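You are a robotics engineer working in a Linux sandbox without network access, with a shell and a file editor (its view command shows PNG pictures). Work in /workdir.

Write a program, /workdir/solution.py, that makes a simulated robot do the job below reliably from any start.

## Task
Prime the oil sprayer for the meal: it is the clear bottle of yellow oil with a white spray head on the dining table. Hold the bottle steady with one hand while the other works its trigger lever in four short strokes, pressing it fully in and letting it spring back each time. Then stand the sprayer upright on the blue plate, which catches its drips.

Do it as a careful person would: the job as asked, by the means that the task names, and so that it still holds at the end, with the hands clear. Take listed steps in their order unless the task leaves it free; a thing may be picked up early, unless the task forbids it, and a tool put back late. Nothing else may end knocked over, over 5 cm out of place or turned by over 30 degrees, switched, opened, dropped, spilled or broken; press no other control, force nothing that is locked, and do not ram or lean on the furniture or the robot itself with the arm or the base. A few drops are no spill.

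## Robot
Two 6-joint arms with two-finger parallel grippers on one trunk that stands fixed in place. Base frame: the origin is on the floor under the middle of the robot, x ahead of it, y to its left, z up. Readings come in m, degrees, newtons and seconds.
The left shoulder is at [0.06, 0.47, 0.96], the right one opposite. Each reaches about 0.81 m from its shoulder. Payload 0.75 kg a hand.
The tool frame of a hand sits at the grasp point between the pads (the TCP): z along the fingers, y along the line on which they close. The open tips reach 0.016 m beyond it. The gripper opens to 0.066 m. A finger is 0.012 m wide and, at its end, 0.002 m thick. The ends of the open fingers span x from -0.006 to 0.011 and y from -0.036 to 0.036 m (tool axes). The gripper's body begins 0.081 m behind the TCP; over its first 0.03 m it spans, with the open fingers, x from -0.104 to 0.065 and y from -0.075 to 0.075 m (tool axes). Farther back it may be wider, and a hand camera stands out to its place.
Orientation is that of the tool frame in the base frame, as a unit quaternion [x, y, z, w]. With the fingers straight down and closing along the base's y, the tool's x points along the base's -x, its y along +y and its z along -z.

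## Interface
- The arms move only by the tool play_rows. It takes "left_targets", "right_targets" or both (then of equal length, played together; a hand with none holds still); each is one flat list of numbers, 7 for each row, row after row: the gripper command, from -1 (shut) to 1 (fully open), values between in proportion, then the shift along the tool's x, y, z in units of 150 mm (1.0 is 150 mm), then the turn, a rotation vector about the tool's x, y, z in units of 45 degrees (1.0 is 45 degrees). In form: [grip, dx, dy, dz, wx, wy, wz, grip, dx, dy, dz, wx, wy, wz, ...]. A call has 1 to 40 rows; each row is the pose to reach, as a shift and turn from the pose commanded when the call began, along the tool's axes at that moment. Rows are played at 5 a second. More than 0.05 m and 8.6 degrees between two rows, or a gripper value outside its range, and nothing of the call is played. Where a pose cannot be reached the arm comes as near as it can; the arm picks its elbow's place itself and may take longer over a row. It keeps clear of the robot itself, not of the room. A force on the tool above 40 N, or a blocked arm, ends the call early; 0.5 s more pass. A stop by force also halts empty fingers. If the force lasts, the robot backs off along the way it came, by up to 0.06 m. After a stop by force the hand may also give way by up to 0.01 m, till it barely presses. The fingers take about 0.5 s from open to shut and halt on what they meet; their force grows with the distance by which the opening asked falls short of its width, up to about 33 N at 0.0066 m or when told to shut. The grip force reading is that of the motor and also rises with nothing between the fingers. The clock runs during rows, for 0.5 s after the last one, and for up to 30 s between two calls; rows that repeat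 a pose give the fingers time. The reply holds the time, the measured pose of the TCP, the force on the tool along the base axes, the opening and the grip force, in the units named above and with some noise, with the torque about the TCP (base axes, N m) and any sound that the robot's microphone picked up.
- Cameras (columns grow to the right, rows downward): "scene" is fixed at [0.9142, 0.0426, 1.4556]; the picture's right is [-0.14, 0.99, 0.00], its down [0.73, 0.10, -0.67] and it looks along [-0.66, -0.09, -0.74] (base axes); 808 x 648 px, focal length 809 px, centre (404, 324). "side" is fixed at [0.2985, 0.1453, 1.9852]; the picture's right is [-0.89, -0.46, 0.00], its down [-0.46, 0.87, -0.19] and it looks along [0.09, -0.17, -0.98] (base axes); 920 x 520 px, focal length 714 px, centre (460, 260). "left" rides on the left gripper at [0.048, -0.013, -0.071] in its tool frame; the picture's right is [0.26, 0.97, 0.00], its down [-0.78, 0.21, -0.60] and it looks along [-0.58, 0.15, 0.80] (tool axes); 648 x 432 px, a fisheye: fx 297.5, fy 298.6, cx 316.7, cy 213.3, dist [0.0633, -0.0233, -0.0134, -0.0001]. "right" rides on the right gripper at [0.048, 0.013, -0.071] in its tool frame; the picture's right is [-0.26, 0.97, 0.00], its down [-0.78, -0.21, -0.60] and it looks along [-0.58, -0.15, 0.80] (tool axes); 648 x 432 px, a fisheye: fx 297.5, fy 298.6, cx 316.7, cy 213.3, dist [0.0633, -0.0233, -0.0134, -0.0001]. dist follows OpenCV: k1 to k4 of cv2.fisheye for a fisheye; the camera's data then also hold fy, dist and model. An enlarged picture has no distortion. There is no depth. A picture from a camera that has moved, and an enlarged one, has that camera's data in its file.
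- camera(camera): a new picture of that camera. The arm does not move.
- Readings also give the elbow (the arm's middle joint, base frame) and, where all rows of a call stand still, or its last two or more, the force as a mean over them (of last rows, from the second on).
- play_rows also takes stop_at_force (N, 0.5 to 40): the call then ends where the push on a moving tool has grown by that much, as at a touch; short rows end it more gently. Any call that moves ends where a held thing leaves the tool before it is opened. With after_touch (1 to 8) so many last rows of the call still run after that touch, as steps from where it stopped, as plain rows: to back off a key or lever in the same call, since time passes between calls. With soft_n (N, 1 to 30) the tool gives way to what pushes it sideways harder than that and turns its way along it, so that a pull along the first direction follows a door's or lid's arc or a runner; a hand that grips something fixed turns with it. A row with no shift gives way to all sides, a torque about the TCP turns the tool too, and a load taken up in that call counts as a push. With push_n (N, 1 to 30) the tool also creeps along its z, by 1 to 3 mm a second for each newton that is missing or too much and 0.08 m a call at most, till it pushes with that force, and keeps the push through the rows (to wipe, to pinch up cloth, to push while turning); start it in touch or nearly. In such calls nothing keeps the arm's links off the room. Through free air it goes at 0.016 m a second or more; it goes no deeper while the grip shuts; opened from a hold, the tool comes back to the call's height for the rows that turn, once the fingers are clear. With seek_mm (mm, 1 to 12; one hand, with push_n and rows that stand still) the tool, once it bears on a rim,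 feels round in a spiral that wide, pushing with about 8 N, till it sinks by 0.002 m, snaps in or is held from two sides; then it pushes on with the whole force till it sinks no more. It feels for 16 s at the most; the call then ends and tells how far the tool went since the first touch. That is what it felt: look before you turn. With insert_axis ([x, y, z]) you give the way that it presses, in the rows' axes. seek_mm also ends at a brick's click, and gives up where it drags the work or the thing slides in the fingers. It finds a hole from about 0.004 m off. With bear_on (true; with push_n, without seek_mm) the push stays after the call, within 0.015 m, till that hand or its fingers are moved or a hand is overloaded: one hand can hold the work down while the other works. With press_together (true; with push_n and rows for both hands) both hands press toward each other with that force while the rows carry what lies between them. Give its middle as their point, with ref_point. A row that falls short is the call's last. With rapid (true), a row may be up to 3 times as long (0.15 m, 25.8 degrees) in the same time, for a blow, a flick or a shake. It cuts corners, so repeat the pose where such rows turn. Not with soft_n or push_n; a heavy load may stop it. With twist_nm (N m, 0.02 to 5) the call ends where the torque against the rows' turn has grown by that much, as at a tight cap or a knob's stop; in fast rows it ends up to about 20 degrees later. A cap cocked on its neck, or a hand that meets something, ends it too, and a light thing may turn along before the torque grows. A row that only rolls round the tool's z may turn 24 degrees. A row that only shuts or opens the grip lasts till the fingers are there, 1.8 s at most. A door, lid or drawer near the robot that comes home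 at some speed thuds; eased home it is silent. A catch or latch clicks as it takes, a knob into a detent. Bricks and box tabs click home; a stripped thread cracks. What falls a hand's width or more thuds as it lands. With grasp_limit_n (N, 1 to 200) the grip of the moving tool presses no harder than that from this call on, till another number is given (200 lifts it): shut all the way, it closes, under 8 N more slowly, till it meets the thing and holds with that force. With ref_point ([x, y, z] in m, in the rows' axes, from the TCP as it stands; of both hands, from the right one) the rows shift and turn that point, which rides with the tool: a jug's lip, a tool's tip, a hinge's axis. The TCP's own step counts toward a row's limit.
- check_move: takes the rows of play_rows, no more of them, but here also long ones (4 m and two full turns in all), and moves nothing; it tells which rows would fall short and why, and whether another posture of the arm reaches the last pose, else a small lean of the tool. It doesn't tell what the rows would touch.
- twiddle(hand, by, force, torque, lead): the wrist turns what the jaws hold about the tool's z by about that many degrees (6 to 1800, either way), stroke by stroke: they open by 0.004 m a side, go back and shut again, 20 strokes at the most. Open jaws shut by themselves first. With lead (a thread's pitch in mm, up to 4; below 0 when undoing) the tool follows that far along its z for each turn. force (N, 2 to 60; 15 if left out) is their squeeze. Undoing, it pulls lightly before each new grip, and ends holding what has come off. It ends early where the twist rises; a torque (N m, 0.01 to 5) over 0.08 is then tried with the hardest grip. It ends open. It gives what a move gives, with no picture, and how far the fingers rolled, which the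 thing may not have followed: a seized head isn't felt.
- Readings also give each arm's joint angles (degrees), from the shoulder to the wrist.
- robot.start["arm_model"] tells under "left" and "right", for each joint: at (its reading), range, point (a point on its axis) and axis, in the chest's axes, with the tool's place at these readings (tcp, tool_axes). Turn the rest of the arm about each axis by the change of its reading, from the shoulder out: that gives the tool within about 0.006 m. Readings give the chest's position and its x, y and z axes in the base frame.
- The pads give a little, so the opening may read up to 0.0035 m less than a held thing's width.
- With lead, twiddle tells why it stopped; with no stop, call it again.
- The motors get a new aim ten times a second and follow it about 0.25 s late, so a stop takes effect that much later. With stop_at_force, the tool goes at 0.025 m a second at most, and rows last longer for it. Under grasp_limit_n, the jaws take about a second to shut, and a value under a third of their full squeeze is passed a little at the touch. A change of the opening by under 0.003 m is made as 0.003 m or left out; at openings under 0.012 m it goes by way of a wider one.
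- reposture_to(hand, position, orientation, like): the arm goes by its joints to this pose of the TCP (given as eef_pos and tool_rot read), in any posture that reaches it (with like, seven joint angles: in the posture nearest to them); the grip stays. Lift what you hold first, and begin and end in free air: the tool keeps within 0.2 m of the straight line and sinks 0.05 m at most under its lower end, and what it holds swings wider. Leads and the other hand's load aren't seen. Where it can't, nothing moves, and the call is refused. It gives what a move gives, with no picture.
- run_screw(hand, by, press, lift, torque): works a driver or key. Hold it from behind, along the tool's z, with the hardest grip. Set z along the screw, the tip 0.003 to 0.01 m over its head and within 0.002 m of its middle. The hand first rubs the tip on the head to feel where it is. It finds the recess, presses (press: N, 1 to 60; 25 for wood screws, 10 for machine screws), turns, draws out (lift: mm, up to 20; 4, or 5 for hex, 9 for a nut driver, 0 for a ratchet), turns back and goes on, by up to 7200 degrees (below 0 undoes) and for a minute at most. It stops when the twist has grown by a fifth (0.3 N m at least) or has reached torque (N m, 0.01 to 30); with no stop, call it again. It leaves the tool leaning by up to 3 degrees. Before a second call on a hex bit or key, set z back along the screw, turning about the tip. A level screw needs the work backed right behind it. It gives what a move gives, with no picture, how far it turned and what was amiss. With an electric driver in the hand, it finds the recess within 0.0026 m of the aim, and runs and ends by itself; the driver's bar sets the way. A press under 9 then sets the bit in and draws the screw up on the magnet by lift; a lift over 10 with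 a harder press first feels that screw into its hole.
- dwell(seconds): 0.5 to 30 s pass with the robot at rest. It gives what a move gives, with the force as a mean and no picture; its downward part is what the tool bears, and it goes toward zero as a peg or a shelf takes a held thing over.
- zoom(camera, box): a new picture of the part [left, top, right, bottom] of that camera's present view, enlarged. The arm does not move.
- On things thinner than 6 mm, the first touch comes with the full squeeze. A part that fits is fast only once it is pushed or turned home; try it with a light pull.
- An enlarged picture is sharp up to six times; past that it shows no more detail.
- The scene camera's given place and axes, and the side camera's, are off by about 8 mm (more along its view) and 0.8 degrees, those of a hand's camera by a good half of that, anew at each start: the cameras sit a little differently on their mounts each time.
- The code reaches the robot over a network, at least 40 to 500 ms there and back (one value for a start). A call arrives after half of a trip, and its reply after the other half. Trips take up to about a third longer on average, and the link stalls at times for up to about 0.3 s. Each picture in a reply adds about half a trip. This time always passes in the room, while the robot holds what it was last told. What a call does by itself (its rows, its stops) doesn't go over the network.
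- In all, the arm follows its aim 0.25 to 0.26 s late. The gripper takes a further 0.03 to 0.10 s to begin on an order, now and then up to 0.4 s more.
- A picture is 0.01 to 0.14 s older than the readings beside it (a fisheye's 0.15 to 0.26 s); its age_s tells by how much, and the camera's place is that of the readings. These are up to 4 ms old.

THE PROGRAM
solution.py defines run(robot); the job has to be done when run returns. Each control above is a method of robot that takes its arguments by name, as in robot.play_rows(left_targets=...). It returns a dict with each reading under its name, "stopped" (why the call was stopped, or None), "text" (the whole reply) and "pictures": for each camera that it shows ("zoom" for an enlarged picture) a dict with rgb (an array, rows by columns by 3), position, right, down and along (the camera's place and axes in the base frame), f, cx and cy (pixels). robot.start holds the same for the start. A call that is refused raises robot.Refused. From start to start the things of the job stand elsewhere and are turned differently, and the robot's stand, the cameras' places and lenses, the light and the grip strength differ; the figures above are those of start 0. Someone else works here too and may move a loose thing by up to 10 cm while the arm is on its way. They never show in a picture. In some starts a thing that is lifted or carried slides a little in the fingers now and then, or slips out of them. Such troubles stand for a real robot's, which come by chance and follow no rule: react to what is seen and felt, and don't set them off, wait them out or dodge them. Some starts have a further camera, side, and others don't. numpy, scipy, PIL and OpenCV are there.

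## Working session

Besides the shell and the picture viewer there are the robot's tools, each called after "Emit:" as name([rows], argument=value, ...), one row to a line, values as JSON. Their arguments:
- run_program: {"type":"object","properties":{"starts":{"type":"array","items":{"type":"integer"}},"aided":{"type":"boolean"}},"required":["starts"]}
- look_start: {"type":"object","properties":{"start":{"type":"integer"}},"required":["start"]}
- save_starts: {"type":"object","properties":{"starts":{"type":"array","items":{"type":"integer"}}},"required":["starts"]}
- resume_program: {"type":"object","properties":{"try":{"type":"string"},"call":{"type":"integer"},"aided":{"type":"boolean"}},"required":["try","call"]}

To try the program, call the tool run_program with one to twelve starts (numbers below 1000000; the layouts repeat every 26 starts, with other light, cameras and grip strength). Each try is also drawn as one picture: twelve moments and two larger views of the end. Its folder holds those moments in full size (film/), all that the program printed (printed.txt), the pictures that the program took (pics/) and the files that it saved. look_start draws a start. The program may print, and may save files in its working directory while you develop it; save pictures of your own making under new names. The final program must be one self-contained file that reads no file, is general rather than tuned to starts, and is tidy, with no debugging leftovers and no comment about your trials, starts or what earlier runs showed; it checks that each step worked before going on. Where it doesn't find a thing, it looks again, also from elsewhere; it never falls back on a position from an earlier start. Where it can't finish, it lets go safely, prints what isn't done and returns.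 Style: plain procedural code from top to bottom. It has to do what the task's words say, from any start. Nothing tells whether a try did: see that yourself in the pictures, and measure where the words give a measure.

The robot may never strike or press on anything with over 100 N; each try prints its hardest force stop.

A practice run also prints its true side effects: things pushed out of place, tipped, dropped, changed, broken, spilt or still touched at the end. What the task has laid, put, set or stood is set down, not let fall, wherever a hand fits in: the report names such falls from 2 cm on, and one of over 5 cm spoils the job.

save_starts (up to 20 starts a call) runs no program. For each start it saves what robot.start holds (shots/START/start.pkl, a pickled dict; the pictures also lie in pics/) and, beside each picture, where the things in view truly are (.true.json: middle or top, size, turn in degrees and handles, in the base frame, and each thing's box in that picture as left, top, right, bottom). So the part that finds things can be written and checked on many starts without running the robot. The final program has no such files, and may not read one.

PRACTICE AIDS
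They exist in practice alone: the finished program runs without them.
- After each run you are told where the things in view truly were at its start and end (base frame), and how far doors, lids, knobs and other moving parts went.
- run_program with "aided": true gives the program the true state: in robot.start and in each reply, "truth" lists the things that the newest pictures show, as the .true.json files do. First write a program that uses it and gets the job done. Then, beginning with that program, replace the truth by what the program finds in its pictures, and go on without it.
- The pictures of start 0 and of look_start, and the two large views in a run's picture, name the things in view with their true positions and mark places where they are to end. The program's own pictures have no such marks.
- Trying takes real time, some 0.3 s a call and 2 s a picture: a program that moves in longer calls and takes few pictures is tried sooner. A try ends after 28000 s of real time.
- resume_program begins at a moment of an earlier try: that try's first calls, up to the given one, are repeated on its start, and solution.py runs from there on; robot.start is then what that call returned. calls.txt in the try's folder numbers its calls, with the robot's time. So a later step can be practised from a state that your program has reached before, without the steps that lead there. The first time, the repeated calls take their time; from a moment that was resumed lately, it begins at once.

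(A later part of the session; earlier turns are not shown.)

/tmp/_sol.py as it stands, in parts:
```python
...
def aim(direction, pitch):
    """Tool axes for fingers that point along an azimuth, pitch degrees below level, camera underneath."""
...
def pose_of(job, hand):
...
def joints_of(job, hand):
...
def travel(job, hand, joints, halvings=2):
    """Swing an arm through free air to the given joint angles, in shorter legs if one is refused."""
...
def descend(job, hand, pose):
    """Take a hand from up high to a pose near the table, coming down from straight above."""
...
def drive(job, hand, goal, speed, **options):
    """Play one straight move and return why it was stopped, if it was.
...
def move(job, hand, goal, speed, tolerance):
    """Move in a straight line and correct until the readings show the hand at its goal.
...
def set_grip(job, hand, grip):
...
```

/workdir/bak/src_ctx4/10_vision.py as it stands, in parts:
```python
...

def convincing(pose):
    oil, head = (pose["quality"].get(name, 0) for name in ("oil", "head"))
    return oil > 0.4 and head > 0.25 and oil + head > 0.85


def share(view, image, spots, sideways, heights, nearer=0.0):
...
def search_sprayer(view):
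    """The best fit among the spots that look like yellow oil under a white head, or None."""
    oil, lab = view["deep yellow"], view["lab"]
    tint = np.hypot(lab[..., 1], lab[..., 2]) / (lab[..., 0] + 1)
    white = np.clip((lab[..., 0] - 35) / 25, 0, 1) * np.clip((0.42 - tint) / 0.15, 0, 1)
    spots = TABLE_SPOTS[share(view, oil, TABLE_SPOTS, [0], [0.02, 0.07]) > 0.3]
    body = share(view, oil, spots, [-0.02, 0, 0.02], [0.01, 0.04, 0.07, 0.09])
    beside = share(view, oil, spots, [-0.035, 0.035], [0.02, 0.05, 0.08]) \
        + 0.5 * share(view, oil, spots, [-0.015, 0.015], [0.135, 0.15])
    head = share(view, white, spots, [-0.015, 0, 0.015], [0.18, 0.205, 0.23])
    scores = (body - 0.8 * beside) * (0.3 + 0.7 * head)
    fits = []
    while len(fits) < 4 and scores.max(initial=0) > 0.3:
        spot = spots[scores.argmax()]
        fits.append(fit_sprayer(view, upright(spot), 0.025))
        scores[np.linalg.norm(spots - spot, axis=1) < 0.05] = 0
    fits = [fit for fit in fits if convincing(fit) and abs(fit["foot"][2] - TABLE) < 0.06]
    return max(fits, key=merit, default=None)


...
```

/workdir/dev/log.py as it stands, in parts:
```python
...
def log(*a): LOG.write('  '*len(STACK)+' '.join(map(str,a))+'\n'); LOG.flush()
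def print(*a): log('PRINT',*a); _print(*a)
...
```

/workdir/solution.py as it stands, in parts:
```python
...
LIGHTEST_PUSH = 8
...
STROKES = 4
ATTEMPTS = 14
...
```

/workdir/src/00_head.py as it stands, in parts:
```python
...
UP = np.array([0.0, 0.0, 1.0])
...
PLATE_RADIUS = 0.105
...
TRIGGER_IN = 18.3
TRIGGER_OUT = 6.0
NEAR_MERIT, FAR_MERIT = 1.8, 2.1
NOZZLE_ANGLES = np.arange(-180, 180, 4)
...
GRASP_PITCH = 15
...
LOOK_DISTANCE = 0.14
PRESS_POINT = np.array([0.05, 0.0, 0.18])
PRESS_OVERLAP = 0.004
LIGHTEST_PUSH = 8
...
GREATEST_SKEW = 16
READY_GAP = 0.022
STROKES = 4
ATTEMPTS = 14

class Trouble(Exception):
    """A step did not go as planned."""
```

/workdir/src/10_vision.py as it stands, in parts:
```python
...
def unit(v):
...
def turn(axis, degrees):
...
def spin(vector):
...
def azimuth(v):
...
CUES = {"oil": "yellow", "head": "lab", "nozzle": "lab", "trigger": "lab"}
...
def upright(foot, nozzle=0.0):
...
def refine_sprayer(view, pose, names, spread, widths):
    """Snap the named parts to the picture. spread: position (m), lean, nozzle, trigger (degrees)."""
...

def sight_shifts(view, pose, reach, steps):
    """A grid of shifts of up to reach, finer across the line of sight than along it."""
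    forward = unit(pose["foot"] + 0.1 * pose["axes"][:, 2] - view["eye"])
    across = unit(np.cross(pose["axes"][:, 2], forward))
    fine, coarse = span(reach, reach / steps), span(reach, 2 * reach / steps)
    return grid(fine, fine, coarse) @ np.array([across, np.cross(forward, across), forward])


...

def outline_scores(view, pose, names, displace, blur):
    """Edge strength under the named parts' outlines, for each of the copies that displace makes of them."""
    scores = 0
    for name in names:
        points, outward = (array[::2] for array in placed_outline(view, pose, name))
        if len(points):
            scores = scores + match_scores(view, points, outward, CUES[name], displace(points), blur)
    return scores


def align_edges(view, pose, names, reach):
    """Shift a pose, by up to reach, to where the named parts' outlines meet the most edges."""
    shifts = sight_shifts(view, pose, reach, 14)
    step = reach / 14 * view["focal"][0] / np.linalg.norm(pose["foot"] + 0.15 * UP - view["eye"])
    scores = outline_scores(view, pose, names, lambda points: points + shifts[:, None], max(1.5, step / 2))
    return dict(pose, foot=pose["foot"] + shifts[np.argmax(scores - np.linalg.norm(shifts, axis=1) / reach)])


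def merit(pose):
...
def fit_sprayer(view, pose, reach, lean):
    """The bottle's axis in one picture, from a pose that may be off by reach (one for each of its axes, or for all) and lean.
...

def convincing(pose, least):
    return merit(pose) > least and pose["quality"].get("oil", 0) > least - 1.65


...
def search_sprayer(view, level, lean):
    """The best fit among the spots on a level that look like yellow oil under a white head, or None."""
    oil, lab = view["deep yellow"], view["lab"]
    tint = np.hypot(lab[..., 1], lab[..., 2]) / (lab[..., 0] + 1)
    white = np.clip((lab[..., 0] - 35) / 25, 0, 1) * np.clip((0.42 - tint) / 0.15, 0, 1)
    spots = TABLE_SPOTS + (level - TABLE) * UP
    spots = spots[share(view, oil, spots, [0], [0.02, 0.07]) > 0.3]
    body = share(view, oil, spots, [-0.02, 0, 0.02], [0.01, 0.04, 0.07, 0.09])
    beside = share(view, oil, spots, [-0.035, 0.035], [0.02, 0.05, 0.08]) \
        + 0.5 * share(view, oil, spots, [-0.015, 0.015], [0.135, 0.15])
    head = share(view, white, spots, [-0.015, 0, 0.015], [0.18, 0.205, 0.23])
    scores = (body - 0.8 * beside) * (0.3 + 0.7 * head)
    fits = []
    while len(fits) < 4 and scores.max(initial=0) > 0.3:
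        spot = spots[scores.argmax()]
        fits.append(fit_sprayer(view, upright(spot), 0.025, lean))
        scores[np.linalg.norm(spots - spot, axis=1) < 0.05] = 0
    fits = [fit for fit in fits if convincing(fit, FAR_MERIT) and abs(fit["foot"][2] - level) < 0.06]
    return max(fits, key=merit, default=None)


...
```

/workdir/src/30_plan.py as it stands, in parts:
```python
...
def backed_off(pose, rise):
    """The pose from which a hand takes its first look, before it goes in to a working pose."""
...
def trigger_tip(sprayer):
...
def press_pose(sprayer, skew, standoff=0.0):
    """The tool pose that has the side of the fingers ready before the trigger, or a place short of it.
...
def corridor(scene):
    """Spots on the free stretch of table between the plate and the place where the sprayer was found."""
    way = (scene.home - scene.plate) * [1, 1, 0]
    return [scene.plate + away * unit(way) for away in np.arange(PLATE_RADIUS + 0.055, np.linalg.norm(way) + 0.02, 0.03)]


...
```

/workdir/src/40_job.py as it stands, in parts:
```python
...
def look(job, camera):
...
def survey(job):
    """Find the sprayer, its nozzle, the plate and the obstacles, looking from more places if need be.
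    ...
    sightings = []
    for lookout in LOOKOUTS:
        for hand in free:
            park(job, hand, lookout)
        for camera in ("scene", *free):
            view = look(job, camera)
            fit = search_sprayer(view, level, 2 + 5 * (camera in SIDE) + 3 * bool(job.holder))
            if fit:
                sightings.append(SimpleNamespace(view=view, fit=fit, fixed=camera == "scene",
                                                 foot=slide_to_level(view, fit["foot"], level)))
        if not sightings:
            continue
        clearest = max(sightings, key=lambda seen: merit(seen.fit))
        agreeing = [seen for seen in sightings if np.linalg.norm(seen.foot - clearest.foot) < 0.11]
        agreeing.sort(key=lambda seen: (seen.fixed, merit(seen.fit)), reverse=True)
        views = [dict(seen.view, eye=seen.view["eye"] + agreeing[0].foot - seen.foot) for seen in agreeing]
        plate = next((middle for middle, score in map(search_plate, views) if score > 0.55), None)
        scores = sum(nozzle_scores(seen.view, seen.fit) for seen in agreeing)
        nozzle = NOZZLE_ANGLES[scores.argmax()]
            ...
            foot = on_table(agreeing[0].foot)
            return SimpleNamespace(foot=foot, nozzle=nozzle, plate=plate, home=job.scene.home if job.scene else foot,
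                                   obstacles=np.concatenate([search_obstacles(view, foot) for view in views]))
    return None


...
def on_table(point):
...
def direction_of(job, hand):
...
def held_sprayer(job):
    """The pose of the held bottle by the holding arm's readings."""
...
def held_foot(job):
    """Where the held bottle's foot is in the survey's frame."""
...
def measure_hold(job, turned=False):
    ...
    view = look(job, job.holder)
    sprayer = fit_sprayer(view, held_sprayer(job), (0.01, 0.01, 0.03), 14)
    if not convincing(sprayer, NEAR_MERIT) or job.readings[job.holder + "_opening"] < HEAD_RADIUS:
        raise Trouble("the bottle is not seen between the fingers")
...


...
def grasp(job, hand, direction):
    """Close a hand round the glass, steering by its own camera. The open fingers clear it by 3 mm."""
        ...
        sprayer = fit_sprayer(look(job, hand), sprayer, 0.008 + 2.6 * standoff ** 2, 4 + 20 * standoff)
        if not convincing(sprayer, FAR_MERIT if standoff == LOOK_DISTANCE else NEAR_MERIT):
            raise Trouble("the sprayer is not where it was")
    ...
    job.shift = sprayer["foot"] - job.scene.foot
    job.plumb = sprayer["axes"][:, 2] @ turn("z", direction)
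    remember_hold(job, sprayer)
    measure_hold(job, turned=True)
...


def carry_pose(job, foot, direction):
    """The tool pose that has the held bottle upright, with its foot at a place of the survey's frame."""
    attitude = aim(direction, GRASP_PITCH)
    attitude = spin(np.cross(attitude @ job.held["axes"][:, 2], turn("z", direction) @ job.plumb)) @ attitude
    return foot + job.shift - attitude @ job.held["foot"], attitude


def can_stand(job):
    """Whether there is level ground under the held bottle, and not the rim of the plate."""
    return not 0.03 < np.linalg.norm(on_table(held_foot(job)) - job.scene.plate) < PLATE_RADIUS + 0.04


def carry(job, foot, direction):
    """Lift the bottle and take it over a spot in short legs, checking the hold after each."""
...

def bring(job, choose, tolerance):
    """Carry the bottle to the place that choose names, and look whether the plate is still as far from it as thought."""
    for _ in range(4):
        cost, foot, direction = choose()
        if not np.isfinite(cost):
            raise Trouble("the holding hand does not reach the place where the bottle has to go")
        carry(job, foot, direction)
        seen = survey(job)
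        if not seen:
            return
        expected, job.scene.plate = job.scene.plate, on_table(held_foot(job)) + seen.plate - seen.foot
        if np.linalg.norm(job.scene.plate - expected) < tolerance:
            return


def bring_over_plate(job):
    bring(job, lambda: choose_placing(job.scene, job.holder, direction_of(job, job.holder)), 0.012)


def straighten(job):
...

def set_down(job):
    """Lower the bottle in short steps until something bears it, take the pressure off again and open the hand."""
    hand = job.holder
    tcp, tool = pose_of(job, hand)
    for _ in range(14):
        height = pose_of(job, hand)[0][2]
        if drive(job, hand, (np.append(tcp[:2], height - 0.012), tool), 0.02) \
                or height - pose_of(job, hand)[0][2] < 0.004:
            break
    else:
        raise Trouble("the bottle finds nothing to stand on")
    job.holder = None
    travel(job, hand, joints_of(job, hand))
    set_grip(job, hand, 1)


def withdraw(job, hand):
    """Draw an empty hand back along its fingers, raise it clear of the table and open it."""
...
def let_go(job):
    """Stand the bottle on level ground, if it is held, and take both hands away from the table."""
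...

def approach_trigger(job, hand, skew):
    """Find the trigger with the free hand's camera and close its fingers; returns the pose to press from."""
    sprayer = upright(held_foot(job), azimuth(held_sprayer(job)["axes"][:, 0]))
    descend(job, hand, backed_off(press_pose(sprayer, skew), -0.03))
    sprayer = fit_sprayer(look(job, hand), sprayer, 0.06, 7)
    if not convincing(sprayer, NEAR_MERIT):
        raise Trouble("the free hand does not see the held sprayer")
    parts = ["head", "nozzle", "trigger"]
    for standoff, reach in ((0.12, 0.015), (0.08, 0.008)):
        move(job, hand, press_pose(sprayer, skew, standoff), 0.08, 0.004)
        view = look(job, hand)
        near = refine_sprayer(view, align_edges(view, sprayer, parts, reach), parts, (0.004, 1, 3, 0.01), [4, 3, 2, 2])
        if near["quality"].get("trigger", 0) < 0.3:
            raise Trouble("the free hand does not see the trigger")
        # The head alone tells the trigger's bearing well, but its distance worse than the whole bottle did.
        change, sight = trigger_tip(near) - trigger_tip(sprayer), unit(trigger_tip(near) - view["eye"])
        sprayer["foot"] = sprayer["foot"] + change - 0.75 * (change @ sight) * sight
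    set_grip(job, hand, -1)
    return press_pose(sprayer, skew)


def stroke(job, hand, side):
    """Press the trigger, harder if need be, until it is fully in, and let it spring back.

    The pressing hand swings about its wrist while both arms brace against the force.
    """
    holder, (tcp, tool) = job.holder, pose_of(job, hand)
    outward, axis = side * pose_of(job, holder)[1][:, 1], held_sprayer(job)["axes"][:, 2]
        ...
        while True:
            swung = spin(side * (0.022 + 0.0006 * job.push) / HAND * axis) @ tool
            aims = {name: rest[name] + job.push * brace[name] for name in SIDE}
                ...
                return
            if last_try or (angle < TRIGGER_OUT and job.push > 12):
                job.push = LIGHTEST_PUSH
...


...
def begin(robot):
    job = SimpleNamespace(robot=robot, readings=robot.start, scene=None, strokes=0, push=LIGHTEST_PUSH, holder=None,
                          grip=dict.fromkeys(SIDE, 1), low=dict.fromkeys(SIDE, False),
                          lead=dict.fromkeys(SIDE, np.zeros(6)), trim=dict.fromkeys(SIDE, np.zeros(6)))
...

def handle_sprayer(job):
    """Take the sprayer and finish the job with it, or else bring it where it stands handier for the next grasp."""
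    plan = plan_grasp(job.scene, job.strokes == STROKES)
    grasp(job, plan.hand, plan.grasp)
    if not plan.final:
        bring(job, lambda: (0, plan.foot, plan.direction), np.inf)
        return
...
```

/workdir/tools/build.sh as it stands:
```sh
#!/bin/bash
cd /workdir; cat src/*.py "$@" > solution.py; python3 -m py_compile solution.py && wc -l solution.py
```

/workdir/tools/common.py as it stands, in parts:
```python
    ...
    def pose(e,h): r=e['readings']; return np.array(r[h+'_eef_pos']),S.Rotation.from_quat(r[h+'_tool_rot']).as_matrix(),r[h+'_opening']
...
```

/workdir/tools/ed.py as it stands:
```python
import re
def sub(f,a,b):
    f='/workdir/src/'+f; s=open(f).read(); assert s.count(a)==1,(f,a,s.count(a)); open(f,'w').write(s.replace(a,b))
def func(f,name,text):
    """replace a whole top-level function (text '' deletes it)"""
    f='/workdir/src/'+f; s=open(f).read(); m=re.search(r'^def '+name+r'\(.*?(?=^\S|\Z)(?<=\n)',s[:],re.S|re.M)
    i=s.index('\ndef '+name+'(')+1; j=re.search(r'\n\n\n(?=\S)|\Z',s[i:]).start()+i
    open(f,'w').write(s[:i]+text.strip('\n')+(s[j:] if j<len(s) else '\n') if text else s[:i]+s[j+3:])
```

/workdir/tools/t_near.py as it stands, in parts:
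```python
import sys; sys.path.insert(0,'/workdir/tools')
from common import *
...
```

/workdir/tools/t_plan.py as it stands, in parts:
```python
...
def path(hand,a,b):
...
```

View /tmp/a.png

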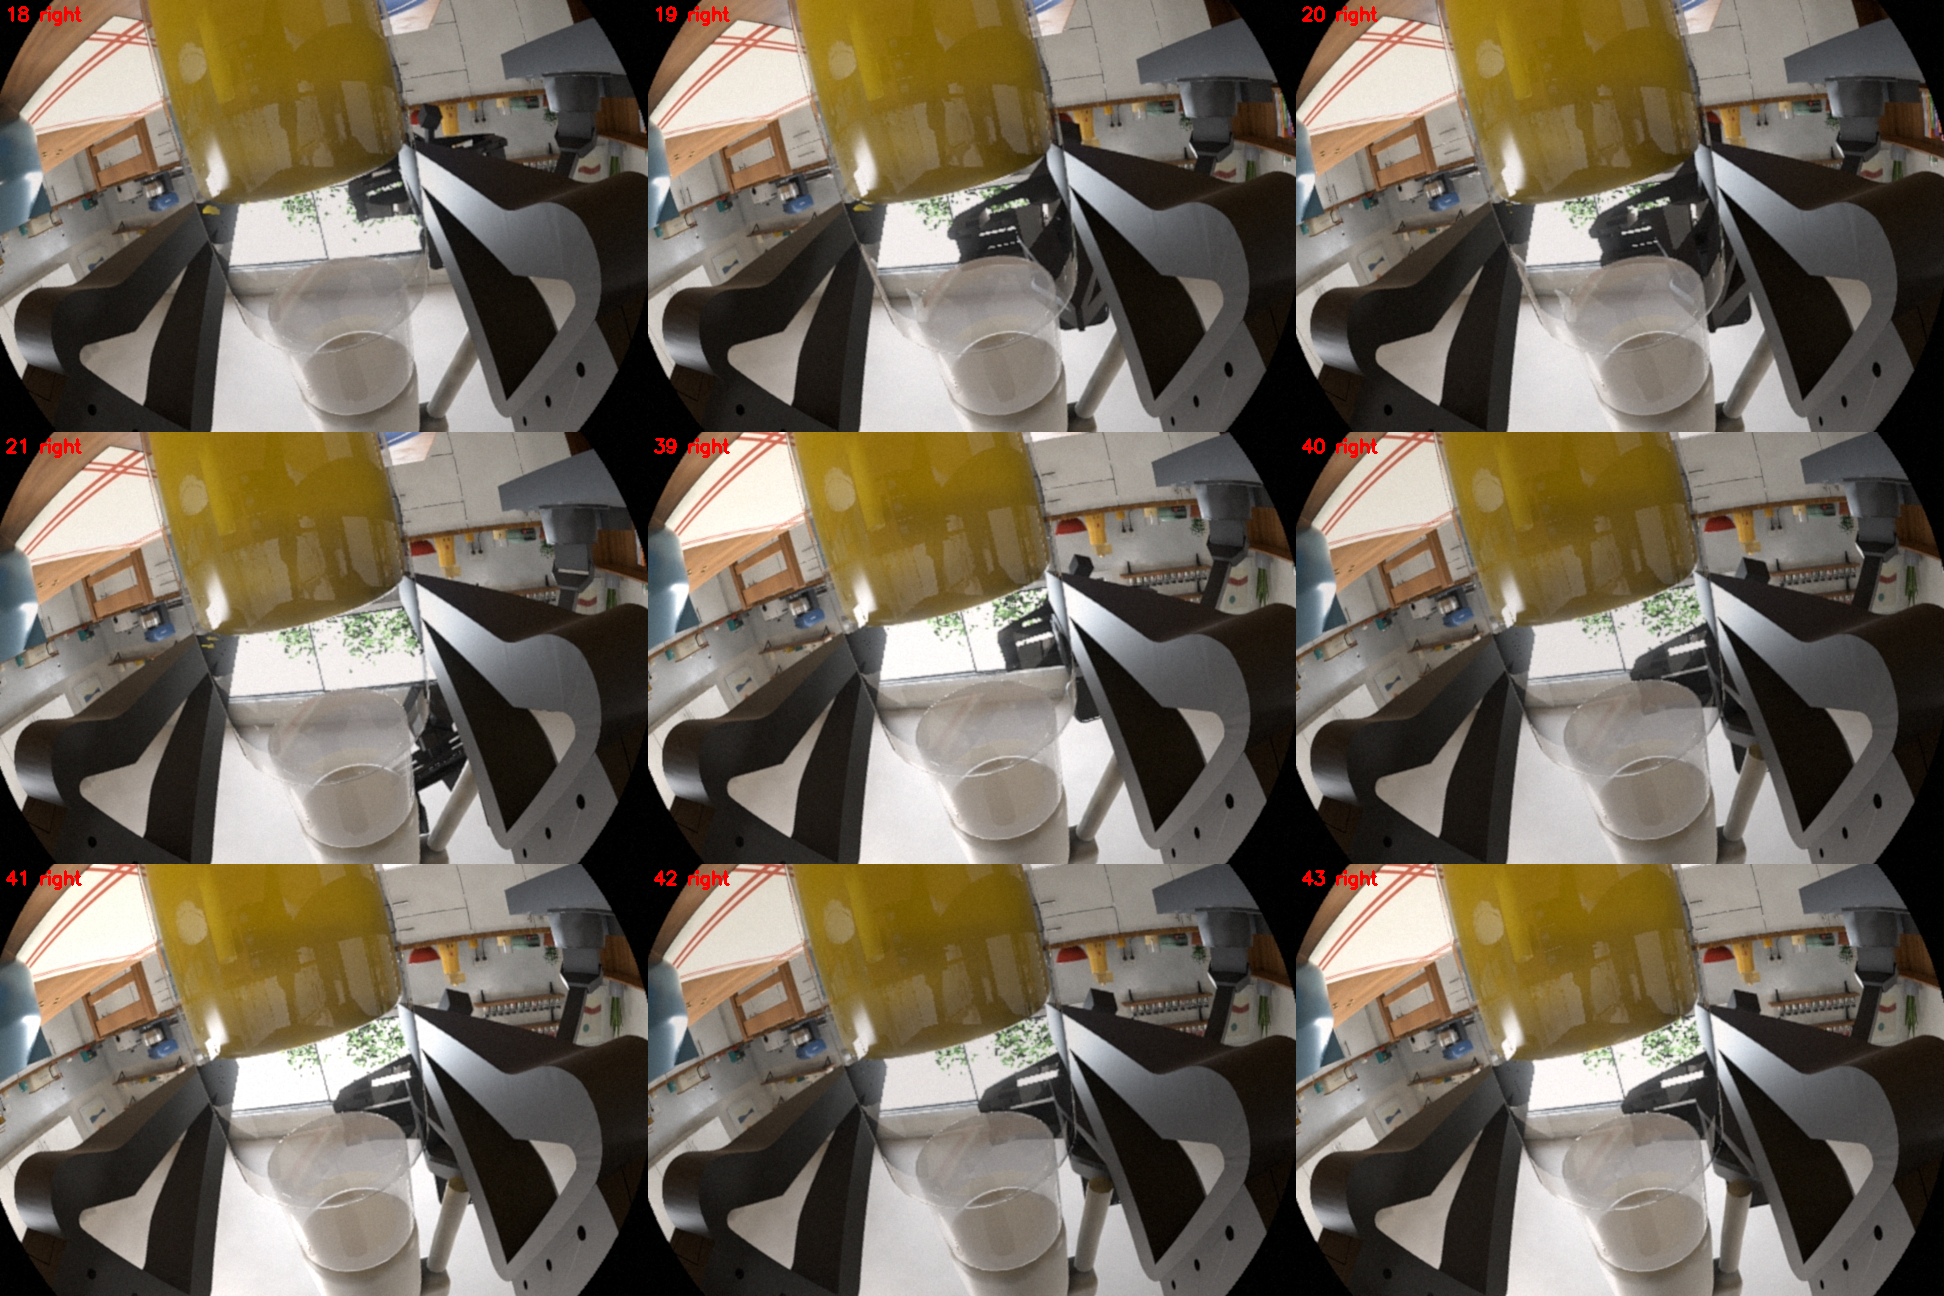

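```bash
cd /workdir; ls runs/027_start2 | grep -v '^d[0-9]'; grep -rl "pressed home" runs --include=*.txt --include=*.json 2>/dev/null | head; python3 tools/st.py 027_start2; cp -r src bak/src_ctx7_start
```

```text
calls.txt
data.pkl
film
film.png
joints.pkl
log.txt
pics
printed.txt
solution.py
== 027_start2
  true -0.0  seen 1.0    tilt 1 z 0.789 grip -1.1  0.2 -1.2 ax 0.4 -15. nz 100.6 [37] push 8.0 F [2.0, 4.0] o0.0573
  true 18.7  seen 17.75  tilt 1 z 0.790 grip -1.2  0.1 -1.1 ax 0.3 -14.3 nz 101.0 [38] push 8.0 F [5.0, 17.0] o0.0573
  true 20.0  seen 20.25  tilt 1 z 0.790 grip -1.2  0.1 -1.  ax 0.3 -14. nz 101.1 [39] push 10.0 F [10.0, 13.0] o0.0573
  true -0.0  seen 2.0    tilt 0 z 0.789 grip -1.2  0.1 -1.1 ax 0.2 -14.6 nz 101.1 [40] push 10.0 F [11.0, 4.0] o0.0573
  true 19.6  seen 18.0   tilt 1 z 0.791 grip -1.2  0.1 -1.  ax 0.2 -14.3 nz 101.3 [41] push 10.0 F [11.0, 17.0] o0.0573
  true 20.0  seen 20.25  tilt 1 z 0.791 grip -1.2  0.1 -1.  ax 0.1 -14. nz 101.6 [42] push 12.0 F [12.0, 16.0] o0.0573
  true -0.0  seen 1.75   tilt 0 z 0.790 grip -1.2  0.1 -1.  ax 0.1 -14.2 nz 101.4 [43] push 12.0 F [6.0, 6.0] o0.0573
  true 20.0  seen 20.25  tilt 1 z 0.792 grip -1.3  0.1 -1.  ax 0. -13.6 nz 101.6 [44] push 12.0 F [16.0, 18.0] o0.0573
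  true -0.0  seen 1.75   tilt 1 z 0.791 grip -1.2  0.1 -1.1 ax -0.1 -14.5 nz 101.6 [45] push 12.0 F [6.0, 6.0] o0.0573
  true 20.0  seen 20.25  tilt 1 z 0.791 grip -1.3 -0.  -1.1 ax -0.2 -13.7 nz 101.7 [46] push 12.0 F [8.0, 23.0] o0.0573
  true -0.0  seen 1.5    tilt 1 z 0.790 grip -1.3  0.  -1.  ax -0.3 -13.8 nz 101.4 [47] push 12.0 F [4.0, 5.0] o0.0573
   PRINT The sprayer is primed and stands on the blue plate.
```

```bash
cd /workdir; cat > /tmp/e.py <<'EOF'
import sys; sys.path.insert(0,'/workdir/tools')
from ed import *
sub('00_head.py',"TRIGGER_OUT = 6.0\nNEAR_MERIT, FAR_MERIT = 1.8, 2.1","TRIGGER_OUT = 10.0\nNEAR_MERIT, FAR_MERIT = 1.45, 2.1")
sub('00_head.py',"PRESS_OVERLAP = 0.004","PRESS_OVERLAP = 0.009")
sub('00_head.py',"READY_GAP = 0.022","READY_GAP = 0.024")
sub('00_head.py',"ATTEMPTS = 14","ATTEMPTS = 30\nFRUITLESS_GRASPS = 4")
for n in ('sight_shifts','outline_scores','align_edges'): func('10_vision.py',n,'')
func('10_vision.py','convincing','''
def convincing(pose):
    """Whether a fit is good enough to stand for the sprayer without any earlier sighting."""
    return merit(pose) > FAR_MERIT and pose["quality"].get("oil", 0) > 0.35
''')
sub('10_vision.py',"convincing(fit, FAR_MERIT)","convincing(fit)")
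sub('30_plan.py',"np.arange(PLATE_RADIUS + 0.055,","np.arange(PLATE_RADIUS + 0.06,")
sub('40_job.py',"if not convincing(sprayer, NEAR_MERIT) or job","if merit(sprayer) < NEAR_MERIT or job")
sub('40_job.py',"if not convincing(sprayer, FAR_MERIT if standoff == LOOK_DISTANCE else NEAR_MERIT):","if not (convincing(sprayer) if standoff == LOOK_DISTANCE else merit(sprayer) > NEAR_MERIT):")
sub('40_job.py',"""return SimpleNamespace(foot=foot, nozzle=nozzle, plate=plate, home=job.scene.home if job.scene else foot,
""","""return SimpleNamespace(foot=foot, nozzle=nozzle, plate=plate, fixed=agreeing[0].fixed,
                                   home=job.scene.home if job.scene else foot,
""")
sub('40_job.py','''    job.plumb = sprayer["axes"][:, 2] @ turn("z", direction)
''','''    job.plumb = sprayer["axes"][:, 2], direction
''')
func('40_job.py','carry_pose','''
def carry_pose(job, foot, direction):
    """The tool pose that has the held bottle upright, with its foot at a place of the survey's frame.

    What stood upright at the grasp leans a little by the arm's readings; part of that error turns with the hand.
    """
    attitude, (plumb, grasped) = aim(direction, GRASP_PITCH), job.plumb
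    plumb = unit(plumb + turn("z", direction - grasped) @ plumb)
    attitude = spin(np.cross(attitude @ job.held["axes"][:, 2], plumb)) @ attitude
    return foot + job.shift - attitude @ job.held["foot"], attitude
''')
func('40_job.py','bring','''
def bring(job, choose, tolerance):
    """Carry the bottle to the place that choose names, until a look shows it there and the plate where it was."""
    for _ in range(4):
        cost, foot, direction = choose()
        if not np.isfinite(cost):
            raise Trouble("the holding hand does not reach the place where the bottle has to go")
        carry(job, foot, direction)
        seen = survey(job)
        if not seen:
            return
        plate = seen.plate if seen.fixed else job.scene.plate
        reached = plate + seen.foot - seen.plate
        error = np.linalg.norm(reached - foot) + np.linalg.norm(plate - job.scene.plate)
        job.shift = job.shift + on_table(held_foot(job)) - reached
        job.scene.plate = plate
        if error < tolerance:
            return
''')
sub('40_job.py',"direction_of(job, job.holder)), 0.012)","direction_of(job, job.holder)), 0.015)")
sub('40_job.py',"bring(job, lambda: (0, plan.foot, plan.direction), np.inf)","bring(job, lambda: (0, plan.foot, plan.direction), 0.02)")
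func('40_job.py','set_down','''
def set_down(job):
    """Lower the bottle in short steps until something bears it, take the pressure off again and open the hand."""
    hand = job.holder
    goal, tool = pose_of(job, hand)
    for _ in range(18):
        before, goal = pose_of(job, hand)[0][2], goal - 0.01 * UP
        stopped = drive(job, hand, (goal, tool), 0.02)
        height = pose_of(job, hand)[0][2]
        if stopped or (before - height < 0.003 and height - goal[2] > 0.017):
            break
    else:
        raise Trouble("the bottle finds nothing to stand on")
    job.holder = None
    travel(job, hand, joints_of(job, hand))
    set_grip(job, hand, 1)
''')
func('40_job.py','approach_trigger','''
def approach_trigger(job, hand, skew):
    """Find the trigger with the free hand's camera and close its fingers; returns the pose to press from.

    Three looks on the way in are averaged, each by how clearly it shows the trigger.
    The near ones tell its bearing much better than its distance.
    """
    sprayer = upright(held_foot(job), azimuth(held_sprayer(job)["axes"][:, 0]))
    descend(job, hand, backed_off(press_pose(sprayer, skew), -0.03))
    weights, clarities = np.zeros((3, 3)), []
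    for near, standoff in enumerate((0.12, 0.08, 0.08)):
        view = look(job, hand)
        seen = fit_sprayer(view, sprayer, 0.025 if near else 0.06, 7)
        if merit(seen) < NEAR_MERIT:
            raise Trouble("the free hand does not see the held sprayer")
        seen = refine_sprayer(view, seen, list(CUES), (0.004, 3, 3, 0.01), [4, 3, 2, 2])
        clarities.append(seen["quality"].get("trigger", 0))
        sight = unit(trigger_tip(seen) - view["eye"])
        weight = (0.02 + clarities[-1] ** 2) * (np.eye(3) + 8 * bool(near) * (np.eye(3) - np.outer(sight, sight)))
        weights += weight
        sprayer["foot"] += np.linalg.solve(weights, weight @ (trigger_tip(seen) - trigger_tip(sprayer)))
        move(job, hand, press_pose(sprayer, skew, standoff), 0.08, 0.004)
    if max(clarities) < 0.4:
        raise Trouble("the free hand does not see the trigger")
    set_grip(job, hand, -1)
    return press_pose(sprayer, skew)
''')
sub('40_job.py',"swung = spin(side * (0.022 + 0.0006 * job.push)","swung = spin(side * (0.022 + 0.0006 * job.push)")
sub('40_job.py',"(angle < TRIGGER_OUT and job.push > 12)","(angle < TRIGGER_OUT / 2 and job.push > 12)")
EOF
python3 /tmp/e.py; grep -n "^def run" -A25 src/40_job.py
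```

```text
387:def run(robot):
388-    job = begin(robot)
389-    for attempt in range(ATTEMPTS + 1):
390-        try:
391-            let_go(job)
392-            scene = survey(job) or survey(job)
393-            if scene and job.strokes == STROKES and np.linalg.norm(scene.foot - scene.plate) < 0.04:
394-                print("The sprayer is primed and stands on the blue plate.")
395-                return
396-            if not scene or attempt >= ATTEMPTS - 1:
397-                break
398-            job.scene = scene
399-            handle_sprayer(job)
400-        except (Trouble, robot.Refused) as trouble:
401-            print(f"Starting again: {trouble}")
402-    print(f"Not done: {STROKES - job.strokes} of {STROKES} strokes are missing, "
403-          "and the sprayer is not seen standing on the blue plate.")
```

```bash
cd /workdir; cat > /tmp/e.py <<'EOF'
import sys; sys.path.insert(0,'/workdir/tools')
from ed import *
sub('40_job.py','''            if fit:
                sightings.append(''','''            if fit and not (job.holder and np.linalg.norm(fit["foot"] - held_foot(job)) > 0.12):
                sightings.append(''')
sub('40_job.py','''    grasp(job, plan.hand, plan.grasp)
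''','''    job.fruitless += 1
    grasp(job, plan.hand, plan.grasp)
    job.fruitless = 0
''')
sub('40_job.py','''scene=None, strokes=0, push=LIGHTEST_PUSH, holder=None,
                          grip''','''scene=None, holder=None,
                          strokes=0, push=LIGHTEST_PUSH, fruitless=0,
                          grip''')
func('40_job.py','run','''
def run(robot):
    job = begin(robot)
    for attempt in range(ATTEMPTS + 1):
        placed = False
        try:
            let_go(job)
            scene = survey(job) or survey(job)
            placed = scene is not None and np.linalg.norm(scene.foot - scene.plate) < 0.04
            if placed and job.strokes == STROKES:
                print("The sprayer is primed and stands on the blue plate.")
                return
            if not scene or attempt >= ATTEMPTS - 1 or job.fruitless == FRUITLESS_GRASPS:
                break
            job.scene = scene
            handle_sprayer(job)
        except (Trouble, robot.Refused) as trouble:
            print(f"Starting again: {trouble}")
    if job.strokes < STROKES:
        print(f"Not done: {STROKES - job.strokes} of the {STROKES} strokes are missing.")
    if not placed:
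        print("Not done: the sprayer is not seen standing on the blue plate.")
''')
EOF
python3 /tmp/e.py
sed -i "s/^_after('search_plate'.*/&\n_after('refine_sprayer',lambda r,*a:None) if 0 else None/" dev/log.py; sed -i '/refine_sprayer.*if 0 else None/d' dev/log.py; tools/build.sh dev/log.py; python3 -m pyflakes solution.py 2>/dev/null | head
```

```text
1311 solution.py
```

Emit:
run_program(starts=[1,12,16,19,20,23], aided=true)

```text
start 1: the program ran to its end; ended at 600 s after 337 calls; force stops 2, the hardest at 40 N; side effects: none; picture: runs/028_start1/film.png
truly, at the start (base frame, m): oil sprayer middle [0.343, -0.22, 0.87], turned 175.0 degrees; oil sprayer trigger middle [0.38, -0.224, 0.943], turned to -0.0 degrees (shut 0.0, open 20.0); side plate middle [0.544, 0.019, 0.761], turned 130.0 degrees; mug middle [0.323, -0.418, 0.798], turned -155.0 degrees
truly, at the end (base frame, m): oil sprayer middle [0.548, 0.019, 0.875], turned 17.0 degrees; oil sprayer trigger middle [0.512, 0.008, 0.948], turned to -0.0 degrees (shut 0.0, open 20.0); side plate middle [0.544, 0.019, 0.761], turned 131.0 degrees; mug middle [0.323, -0.418, 0.798], turned -155.0 degrees
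truly, parts that move: oil sprayer trigger turns from 0 (shut) to 20 (open) degrees: -0 at the start, -0 to 20 on the way, -0 at the end
Starting again: the bottle has slid in the fingers
Starting again: a move of the left hand was stopped: stopped in row 6 (left hand): the force on the tool passed its limit at 40 N (the readings are from after the stop); the commanded pose is now the measured one
Starting again: a move of the left hand was stopped: stopped in row 5 (left hand): the force on the tool passed its limit at 40 N (the readings are from after the stop); the commanded pose is now the measured one
Starting again: the trigger has not sprung back
Starting again: a move of the left hand was stopped: stopped in row 6 (left hand): the held thing left the tool; the commanded pose is now the measured one
Starting again: the sprayer is not where it was
The sprayer is primed and stands on the blue plate.

start 12: the program ran to its end; ended at 541 s after 266 calls; force stops 1, the hardest at 40 N; side effects: none; picture: runs/028_start12/film.png
truly, at the start (base frame, m): oil sprayer middle [0.594, -0.167, 0.87], turned -135.0 degrees; oil sprayer trigger middle [0.62, -0.14, 0.943], turned to -0.0 degrees (shut 0.0, open 20.0); side plate middle [0.51, 0.07, 0.761], turned 90.0 degrees; mug middle [0.624, -0.367, 0.798], turned -110.0 degrees
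truly, at the end (base frame, m): oil sprayer middle [0.514, 0.05, 0.875], turned 9.0 degrees; oil sprayer trigger middle [0.477, 0.044, 0.948], turned to -0.0 degrees (shut 0.0, open 20.0); side plate middle [0.51, 0.07, 0.761], turned 90.0 degrees
truly, parts that move: oil sprayer trigger turns from 0 (shut) to 20 (open) degrees: -0 at the start, -0 to 20 on the way, -0 at the end
Starting again: the bottle has slid in the fingers
Starting again: a move of the right hand was stopped: stopped in row 4 (right hand): the force on the tool passed its limit at 40 N (the readings are from after the stop); the commanded pose is now the measured one
The sprayer is primed and stands on the blue plate.

start 16: the program ran to its end; ended at 403 s after 247 calls; force stops 0; side effects: none; picture: runs/028_start16/film.png
truly, at the start (base frame, m): oil sprayer middle [0.341, -0.148, 0.87], turned -23.0 degrees; oil sprayer trigger middle [0.307, -0.134, 0.943], turned to -0.0 degrees (shut 0.0, open 20.0); side plate middle [0.52, -0.055, 0.761], turned 132.0 degrees; mug middle [0.322, -0.418, 0.798], turned -155.0 degrees; tea jug middle [0.653, -0.378, 0.807], turned -115.0 degrees; dinner plate middle [0.481, -0.58, 0.761], turned 45.0 degrees
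truly, at the end (base frame, m): oil sprayer middle [0.522, -0.049, 0.875], turned -16.0 degrees; oil sprayer trigger middle [0.486, -0.038, 0.948], turned to -0.0 degrees (shut 0.0, open 20.0); side plate middle [0.52, -0.055, 0.761], turned 132.0 degrees; mug middle [0.322, -0.418, 0.798], turned -155.0 degrees
truly, parts that move: oil sprayer trigger turns from 0 (shut) to 20 (open) degrees: -0 at the start, -0 to 20 on the way, -0 at the end
Starting again: the bottle is not seen between the fingers
Starting again: a move of the left hand was stopped: stopped in row 6 (left hand): the held thing left the tool; the commanded pose is now the measured one
The sprayer is primed and stands on the blue plate.

start 19: the program ran to its end; ended at 282 s after 160 calls; force stops 0; side effects: none; picture: runs/028_start19/film.png
truly, at the start (base frame, m): oil sprayer middle [0.34, -0.162, 0.87], turned -117.0 degrees; oil sprayer trigger middle [0.357, -0.128, 0.943], turned to -0.0 degrees (shut 0.0, open 20.0); side plate middle [0.552, -0.028, 0.761], turned 45.0 degrees; mug middle [0.323, -0.418, 0.798], turned -155.0 degrees; tea jug middle [0.653, -0.378, 0.807], turned -115.0 degrees; dinner plate middle [0.481, -0.58, 0.761], turned 45.0 degrees
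truly, at the end (base frame, m): oil sprayer middle [0.558, -0.023, 0.875], turned -22.0 degrees; oil sprayer trigger middle [0.523, -0.009, 0.948], turned to -0.0 degrees (shut 0.0, open 20.0); side plate middle [0.552, -0.028, 0.761], turned 45.0 degrees; mug middle [0.323, -0.418, 0.798], turned -155.0 degrees
truly, parts that move: oil sprayer trigger turns from 0 (shut) to 20 (open) degrees: -0 at the start, -0 to 20 on the way, -0 at the end
Starting again: a move of the right hand was stopped: stopped in row 7 (right hand): the held thing left the tool; the commanded pose is now the measured one
The sprayer is primed and stands on the blue plate.

start 20: the program ran to its end; ended at 433 s after 219 calls; force stops 1, the hardest at 40 N; side effects: none; picture: runs/028_start20/film.png
truly, at the start (base frame, m): oil sprayer middle [0.366, -0.145, 0.87], turned 93.0 degrees; oil sprayer trigger middle [0.367, -0.182, 0.943], turned to -0.0 degrees (shut 0.0, open 20.0); side plate middle [0.552, -0.028, 0.761], turned 45.0 degrees; mug middle [0.322, -0.418, 0.798], turned -155.0 degrees
truly, at the end (base frame, m): oil sprayer middle [0.552, -0.019, 0.875], turned -37.0 degrees; oil sprayer trigger middle [0.522, 0.003, 0.948], turned to -0.0 degrees (shut 0.0, open 20.0); side plate middle [0.552, -0.028, 0.761], turned 45.0 degrees; mug middle [0.322, -0.418, 0.798], turned -155.0 degrees
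truly, parts that move: oil sprayer trigger turns from 0 (shut) to 20 (open) degrees: -0 at the start, -0 to 20 on the way, -0 at the end
Starting again: the bottle has slid in the fingers
Starting again: the bottle has slid in the fingers
Starting again: a move of the left hand was stopped: stopped in row 5 (left hand): the force on the tool passed its limit at 40 N (the readings are from after the stop); the commanded pose is now the measured one
The sprayer is primed and stands on the blue plate.

start 23: the program ran to its end; ended at 1017 s after 622 calls; force stops 9, the hardest at 40 N; side effects: none; picture: runs/028_start23/film.png
truly, at the start (base frame, m): oil sprayer middle [0.318, -0.196, 0.87], turned -109.0 degrees; oil sprayer trigger middle [0.33, -0.16, 0.943], turned to -0.0 degrees (shut 0.0, open 20.0); side plate middle [0.526, 0.006, 0.761], turned -47.0 degrees; mug middle [0.323, -0.418, 0.798], turned -155.0 degrees; tea jug middle [0.653, -0.378, 0.807], turned -115.0 degrees; dinner plate middle [0.481, -0.58, 0.761], turned 45.0 degrees
truly, at the end (base frame, m): oil sprayer middle [0.53, 0.004, 0.875], turned 7.0 degrees; oil sprayer trigger middle [0.493, 0.0, 0.948], turned to -0.0 degrees (shut 0.0, open 20.0); side plate middle [0.526, 0.006, 0.761], turned -47.0 degrees; mug middle [0.323, -0.418, 0.798], turned -155.0 degrees
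truly, parts that move: oil sprayer trigger turns from 0 (shut) to 20 (open) degrees: -0 at the start, -0 to 20 on the way, -0 at the end
Starting again: the left hand does not get to its goal
Starting again: a move of the left hand was stopped: stopped in row 5 (left hand): the force on the tool passed its limit at 40 N (the readings are from after the stop); the commanded pose is now the measured one
Starting again: a move of the left hand was stopped: stopped in row 4 (left hand): the force on the tool passed its limit at 40 N (the readings are from after the stop); the commanded pose is now the measured one
Starting again: the left hand does not get to its goal
Starting again: a move of the left hand was stopped: stopped in row 5 (left hand): the force on the tool passed its limit at 40 N (the readings are from after the stop); the commanded pose is now the measured one
Starting again: the left hand does not get to its goal
Starting again: the left hand does not get to its goal
Starting again: a move of the left hand was stopped: stopped in row 5 (left hand): the force on the tool passed its limit at 40 N (the readings are from after the stop); the commanded pose is now the measured one
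Starting again: a move of the left hand was stopped: stopped in row 5 (left hand): the force on the tool passed its limit at 40 N (the readings are from after the stop); the commanded pose is now the measured one
Starting again: a move of the left hand was stopped: stopped in row 5 (left hand): the force on the tool passed its limit at 40 N (the readings are from after the stop); the commanded pose is now the measured one
Starting again: the left hand does not get to its goal
Starting again: a move of the left hand was stopped: stopped in row 4 (left hand): the force on the tool passed its limit at 40 N (the readings are from after the stop); the commanded pose is now the measured one
Starting again: the left hand does not get to its goal
Starting again: a move of the left hand was stopped: stopped in row 4 (left hand): the force on the tool passed its limit at 40 N (the readings are from after the stop); the commanded pose is now the measured one
Starting again: a move of the left hand was stopped: stopped in row 5 (left hand): the force on the tool passed its limit at 40 N (the readings are from after the stop); the commanded pose is now the measured one
Starting again: the trigger does not go fully in
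The sprayer is primed and stands on the blue plate.
```

```bash
cd /workdir; for r in 1 12 20; do echo "=== $r"; grep -B9 -A1 'STOPPED.*40 N' runs/028_start$r/log.txt | cut -c1-215 | head -48; done
```

```text
=== 1
  drive l [ 0.42  -0.09   0.862] F[ 0  2 -2] o0.0659 err [ 0.5  0.4 -1.6] [ 0.2 -0.   0.1] t228.4 [true (0.449,-0.101,0.750) nz -101 tilt 0 trig -0.0]
  fit [51] foot [ 0.4529 -0.09    0.7491] lean [-1.3 -4.2] nz -100.0 q [0.5, 0.63, 1.28]
  drive l [ 0.45  -0.098  0.859] F[-3  8  0] o0.0659 err [-0.6  0.5 -2.1] [0.1 0.  0.1] t231.6 [true (0.449,-0.101,0.750) nz -101 tilt 0 trig -0.0]
  fit [52] foot [ 0.4526 -0.0904  0.7489] lean [-1.1 -4.2] nz -100.0 q [0.44, 0.64, 1.06]
  set_grip l [ 0.45  -0.098  0.859] F[-3  3  1] o0.0573 [true (0.449,-0.101,0.750) nz -101 tilt 0 trig -0.0]
  fit [53] foot [ 0.4528 -0.0905  0.7489] lean [-1.2 -4.1] nz -100.0 q [0.44, 0.63, 1.12]
  hold grip point in tool [-1.9  0.   0.4] axis [-55.4   0.1 -14.5] nozzle -89.4 z0.750 [true (0.449,-0.101,0.750) nz -101 tilt 0 trig -0.0]
<grasp grip point in tool [-1.9  0.   0.4] axis [-55.4   0.1 -14.5] nozzle -89.4 shift [-0.004  0.004 -0.001] [true (0.449,-0.101,0.750) nz -101 tilt 0 trig -0.0]
>carry #127 [0.552 0.026 0.75 ] -87.5
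  STOPPED play_rows stopped in row 6 (left hand): the force on the tool passed its limit at 40 N (the readings are from after the stop); the commanded pose is now the measured one | t: 236.5
left_eef_pos: [0.4491, -0.0957, 0.8608]
--
  drive l [ 0.416 -0.086  0.863] F[  3 -11  -4] o0.0659 err [-1.2  0.5 -0.6] [ 0.2 -0.2 -0. ] t269.2 [true (0.448,-0.097,0.750) nz -101 tilt 0 trig -0.0]
  fit [60] foot [ 0.4514 -0.0862  0.7495] lean [-1.4 -4.1] nz -99.9 q [0.53, 0.64, 1.31]
  drive l [ 0.447 -0.094  0.859] F[-3  7  0] o0.0659 err [-1.9  0.5 -2.6] [ 0.4  0.4 -0. ] t272.2 [true (0.448,-0.097,0.750) nz -101 tilt 0 trig -0.0]
  fit [61] foot [ 0.4511 -0.0864  0.7489] lean [-1.2 -4.1] nz -100.0 q [0.36, 0.6, 1.09]
  set_grip l [ 0.447 -0.094  0.859] F[0 3 0] o0.058 [true (0.448,-0.097,0.750) nz -101 tilt 0 trig -0.0]
  fit [62] foot [ 0.451  -0.0862  0.749 ] lean [-1.3 -4.1] nz -100.0 q [0.42, 0.57, 1.14]
  hold grip point in tool [-2.3  0.2  1.5] axis [-55.3   0.2 -15.1] nozzle -88.9 z0.750 [true (0.448,-0.097,0.750) nz -101 tilt 0 trig -0.0]
<grasp grip point in tool [-2.3  0.2  1.5] axis [-55.3   0.2 -15.1] nozzle -88.9 shift [-0.004  0.003 -0.001] [true (0.448,-0.097,0.750) nz -101 tilt 0 trig -0.0]
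>carry #150 [0.552 0.026 0.75 ] -87.5
  STOPPED play_rows stopped in row 5 (left hand): the force on the tool passed its limit at 40 N (the readings are from after the stop); the commanded pose is now the measured one | t: 277.1
left_eef_pos: [0.4439, -0.0907, 0.8595]
=== 12
  hold grip point in tool [-1.1 -0.5 -3.7] axis [-55.5  -0.2 -14.1] nozzle 98.1 z0.783 [true (0.533,0.060,0.794) nz 179 tilt 2 trig -0.0]
>survey #189
  search_sprayer [82] None
  search_sprayer [83] foot [0.5538 0.0607 0.7578] lean [ 4.5 -5.2] nz 0.3 q [0.57, 0.43, 1.33]
  search_plate [0.506 0.086 0.75 ] 0.68 true [0.51, 0.07, 0.761]
<survey foot [0.536 0.074 0.75 ] nz -172 plate [0.506 0.086 0.75 ] obst 17 [true (0.533,0.060,0.794) nz -180 tilt 2 trig -0.0]
>carry #191 [0.514 0.058 0.75 ] 90.0
  fit [84] foot [0.5086 0.0708 0.7956] lean [-3.2 -1. ] nz -172.0 q [0.63, 0.75, 0.91]
  hold grip point in tool [-0.1  0.3 -4.9] axis [-55.7  -0.9 -13.6] nozzle 98.2 z0.783 [true (0.533,0.060,0.794) nz -180 tilt 2 trig -0.0]
  STOPPED play_rows stopped in row 4 (right hand): the force on the tool passed its limit at 40 N (the readings are from after the stop); the commanded pose is now the measured one | t: 385.5
left_eef_pos: [0.2953, 0.2856, 1.1885]
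=== 20
    drive r [ 0.312 -0.16   0.962] F[ 1 -3 -2] o0.0 err [-0.1  0.8  4.1] [ 0.1 -0.5  0. ] t314.3 [true (0.409,-0.111,0.782) nz 161 tilt 5 trig -0.0]
    travel r [ 0.288 -0.178  1.25 ] F[ 4  0 -8] o0.0 err [-3.4 -3.2  6.8] q[33.5, -23.5, 0.0, 133.0, -41.9, -61.6, 11.0] t315.9
    set_grip r [ 0.288 -0.179  1.253] F[ 6  2 -7] o0.0657 [true (0.409,-0.111,0.783) nz 161 tilt 5 trig -0.0]
>carry #161 [ 0.538 -0.018  0.75 ] -70
  drive l [ 0.414 -0.103  0.888] F[ 3 -4 -7] o0.0573 err [-0.6  0.3 -8.1] [0.3 0.1 0.3] t320.1 [true (0.408,-0.104,0.774) nz 162 tilt 2 trig -0.0]
  drive l [ 0.412 -0.103  0.89 ] F[-3  1 -8] o0.0573 err [-2.4  0.8 -6.6] [ 0.7  0.7 -0.1] t322.1 [true (0.407,-0.104,0.775) nz 161 tilt 3 trig -0.0]
  drive l [ 0.415 -0.104  0.897] F[ 3 -2 -5] o0.0573 err [ 0.1 -0.6  0.2] [ 0.   0.  -0.2] t324.1 [true (0.409,-0.105,0.783) nz 161 tilt 2 trig -0.0]
  fit [67] foot [ 0.4162 -0.1005  0.785 ] lean [-0.5 -1.5] nz 160.2 q [0.71, 0.44, 1.29]
  hold grip point in tool [-0.1  0.2 -0.6] axis [-56.    1.8 -11.8] nozzle -92.4 z0.788 [true (0.409,-0.105,0.783) nz 161 tilt 2 trig -0.0]
  STOPPED play_rows stopped in row 5 (left hand): the force on the tool passed its limit at 40 N (the readings are from after the stop); the commanded pose is now the measured one | t: 326.9
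left_eef_pos: [0.4236, -0.0954, 0.8763]
```

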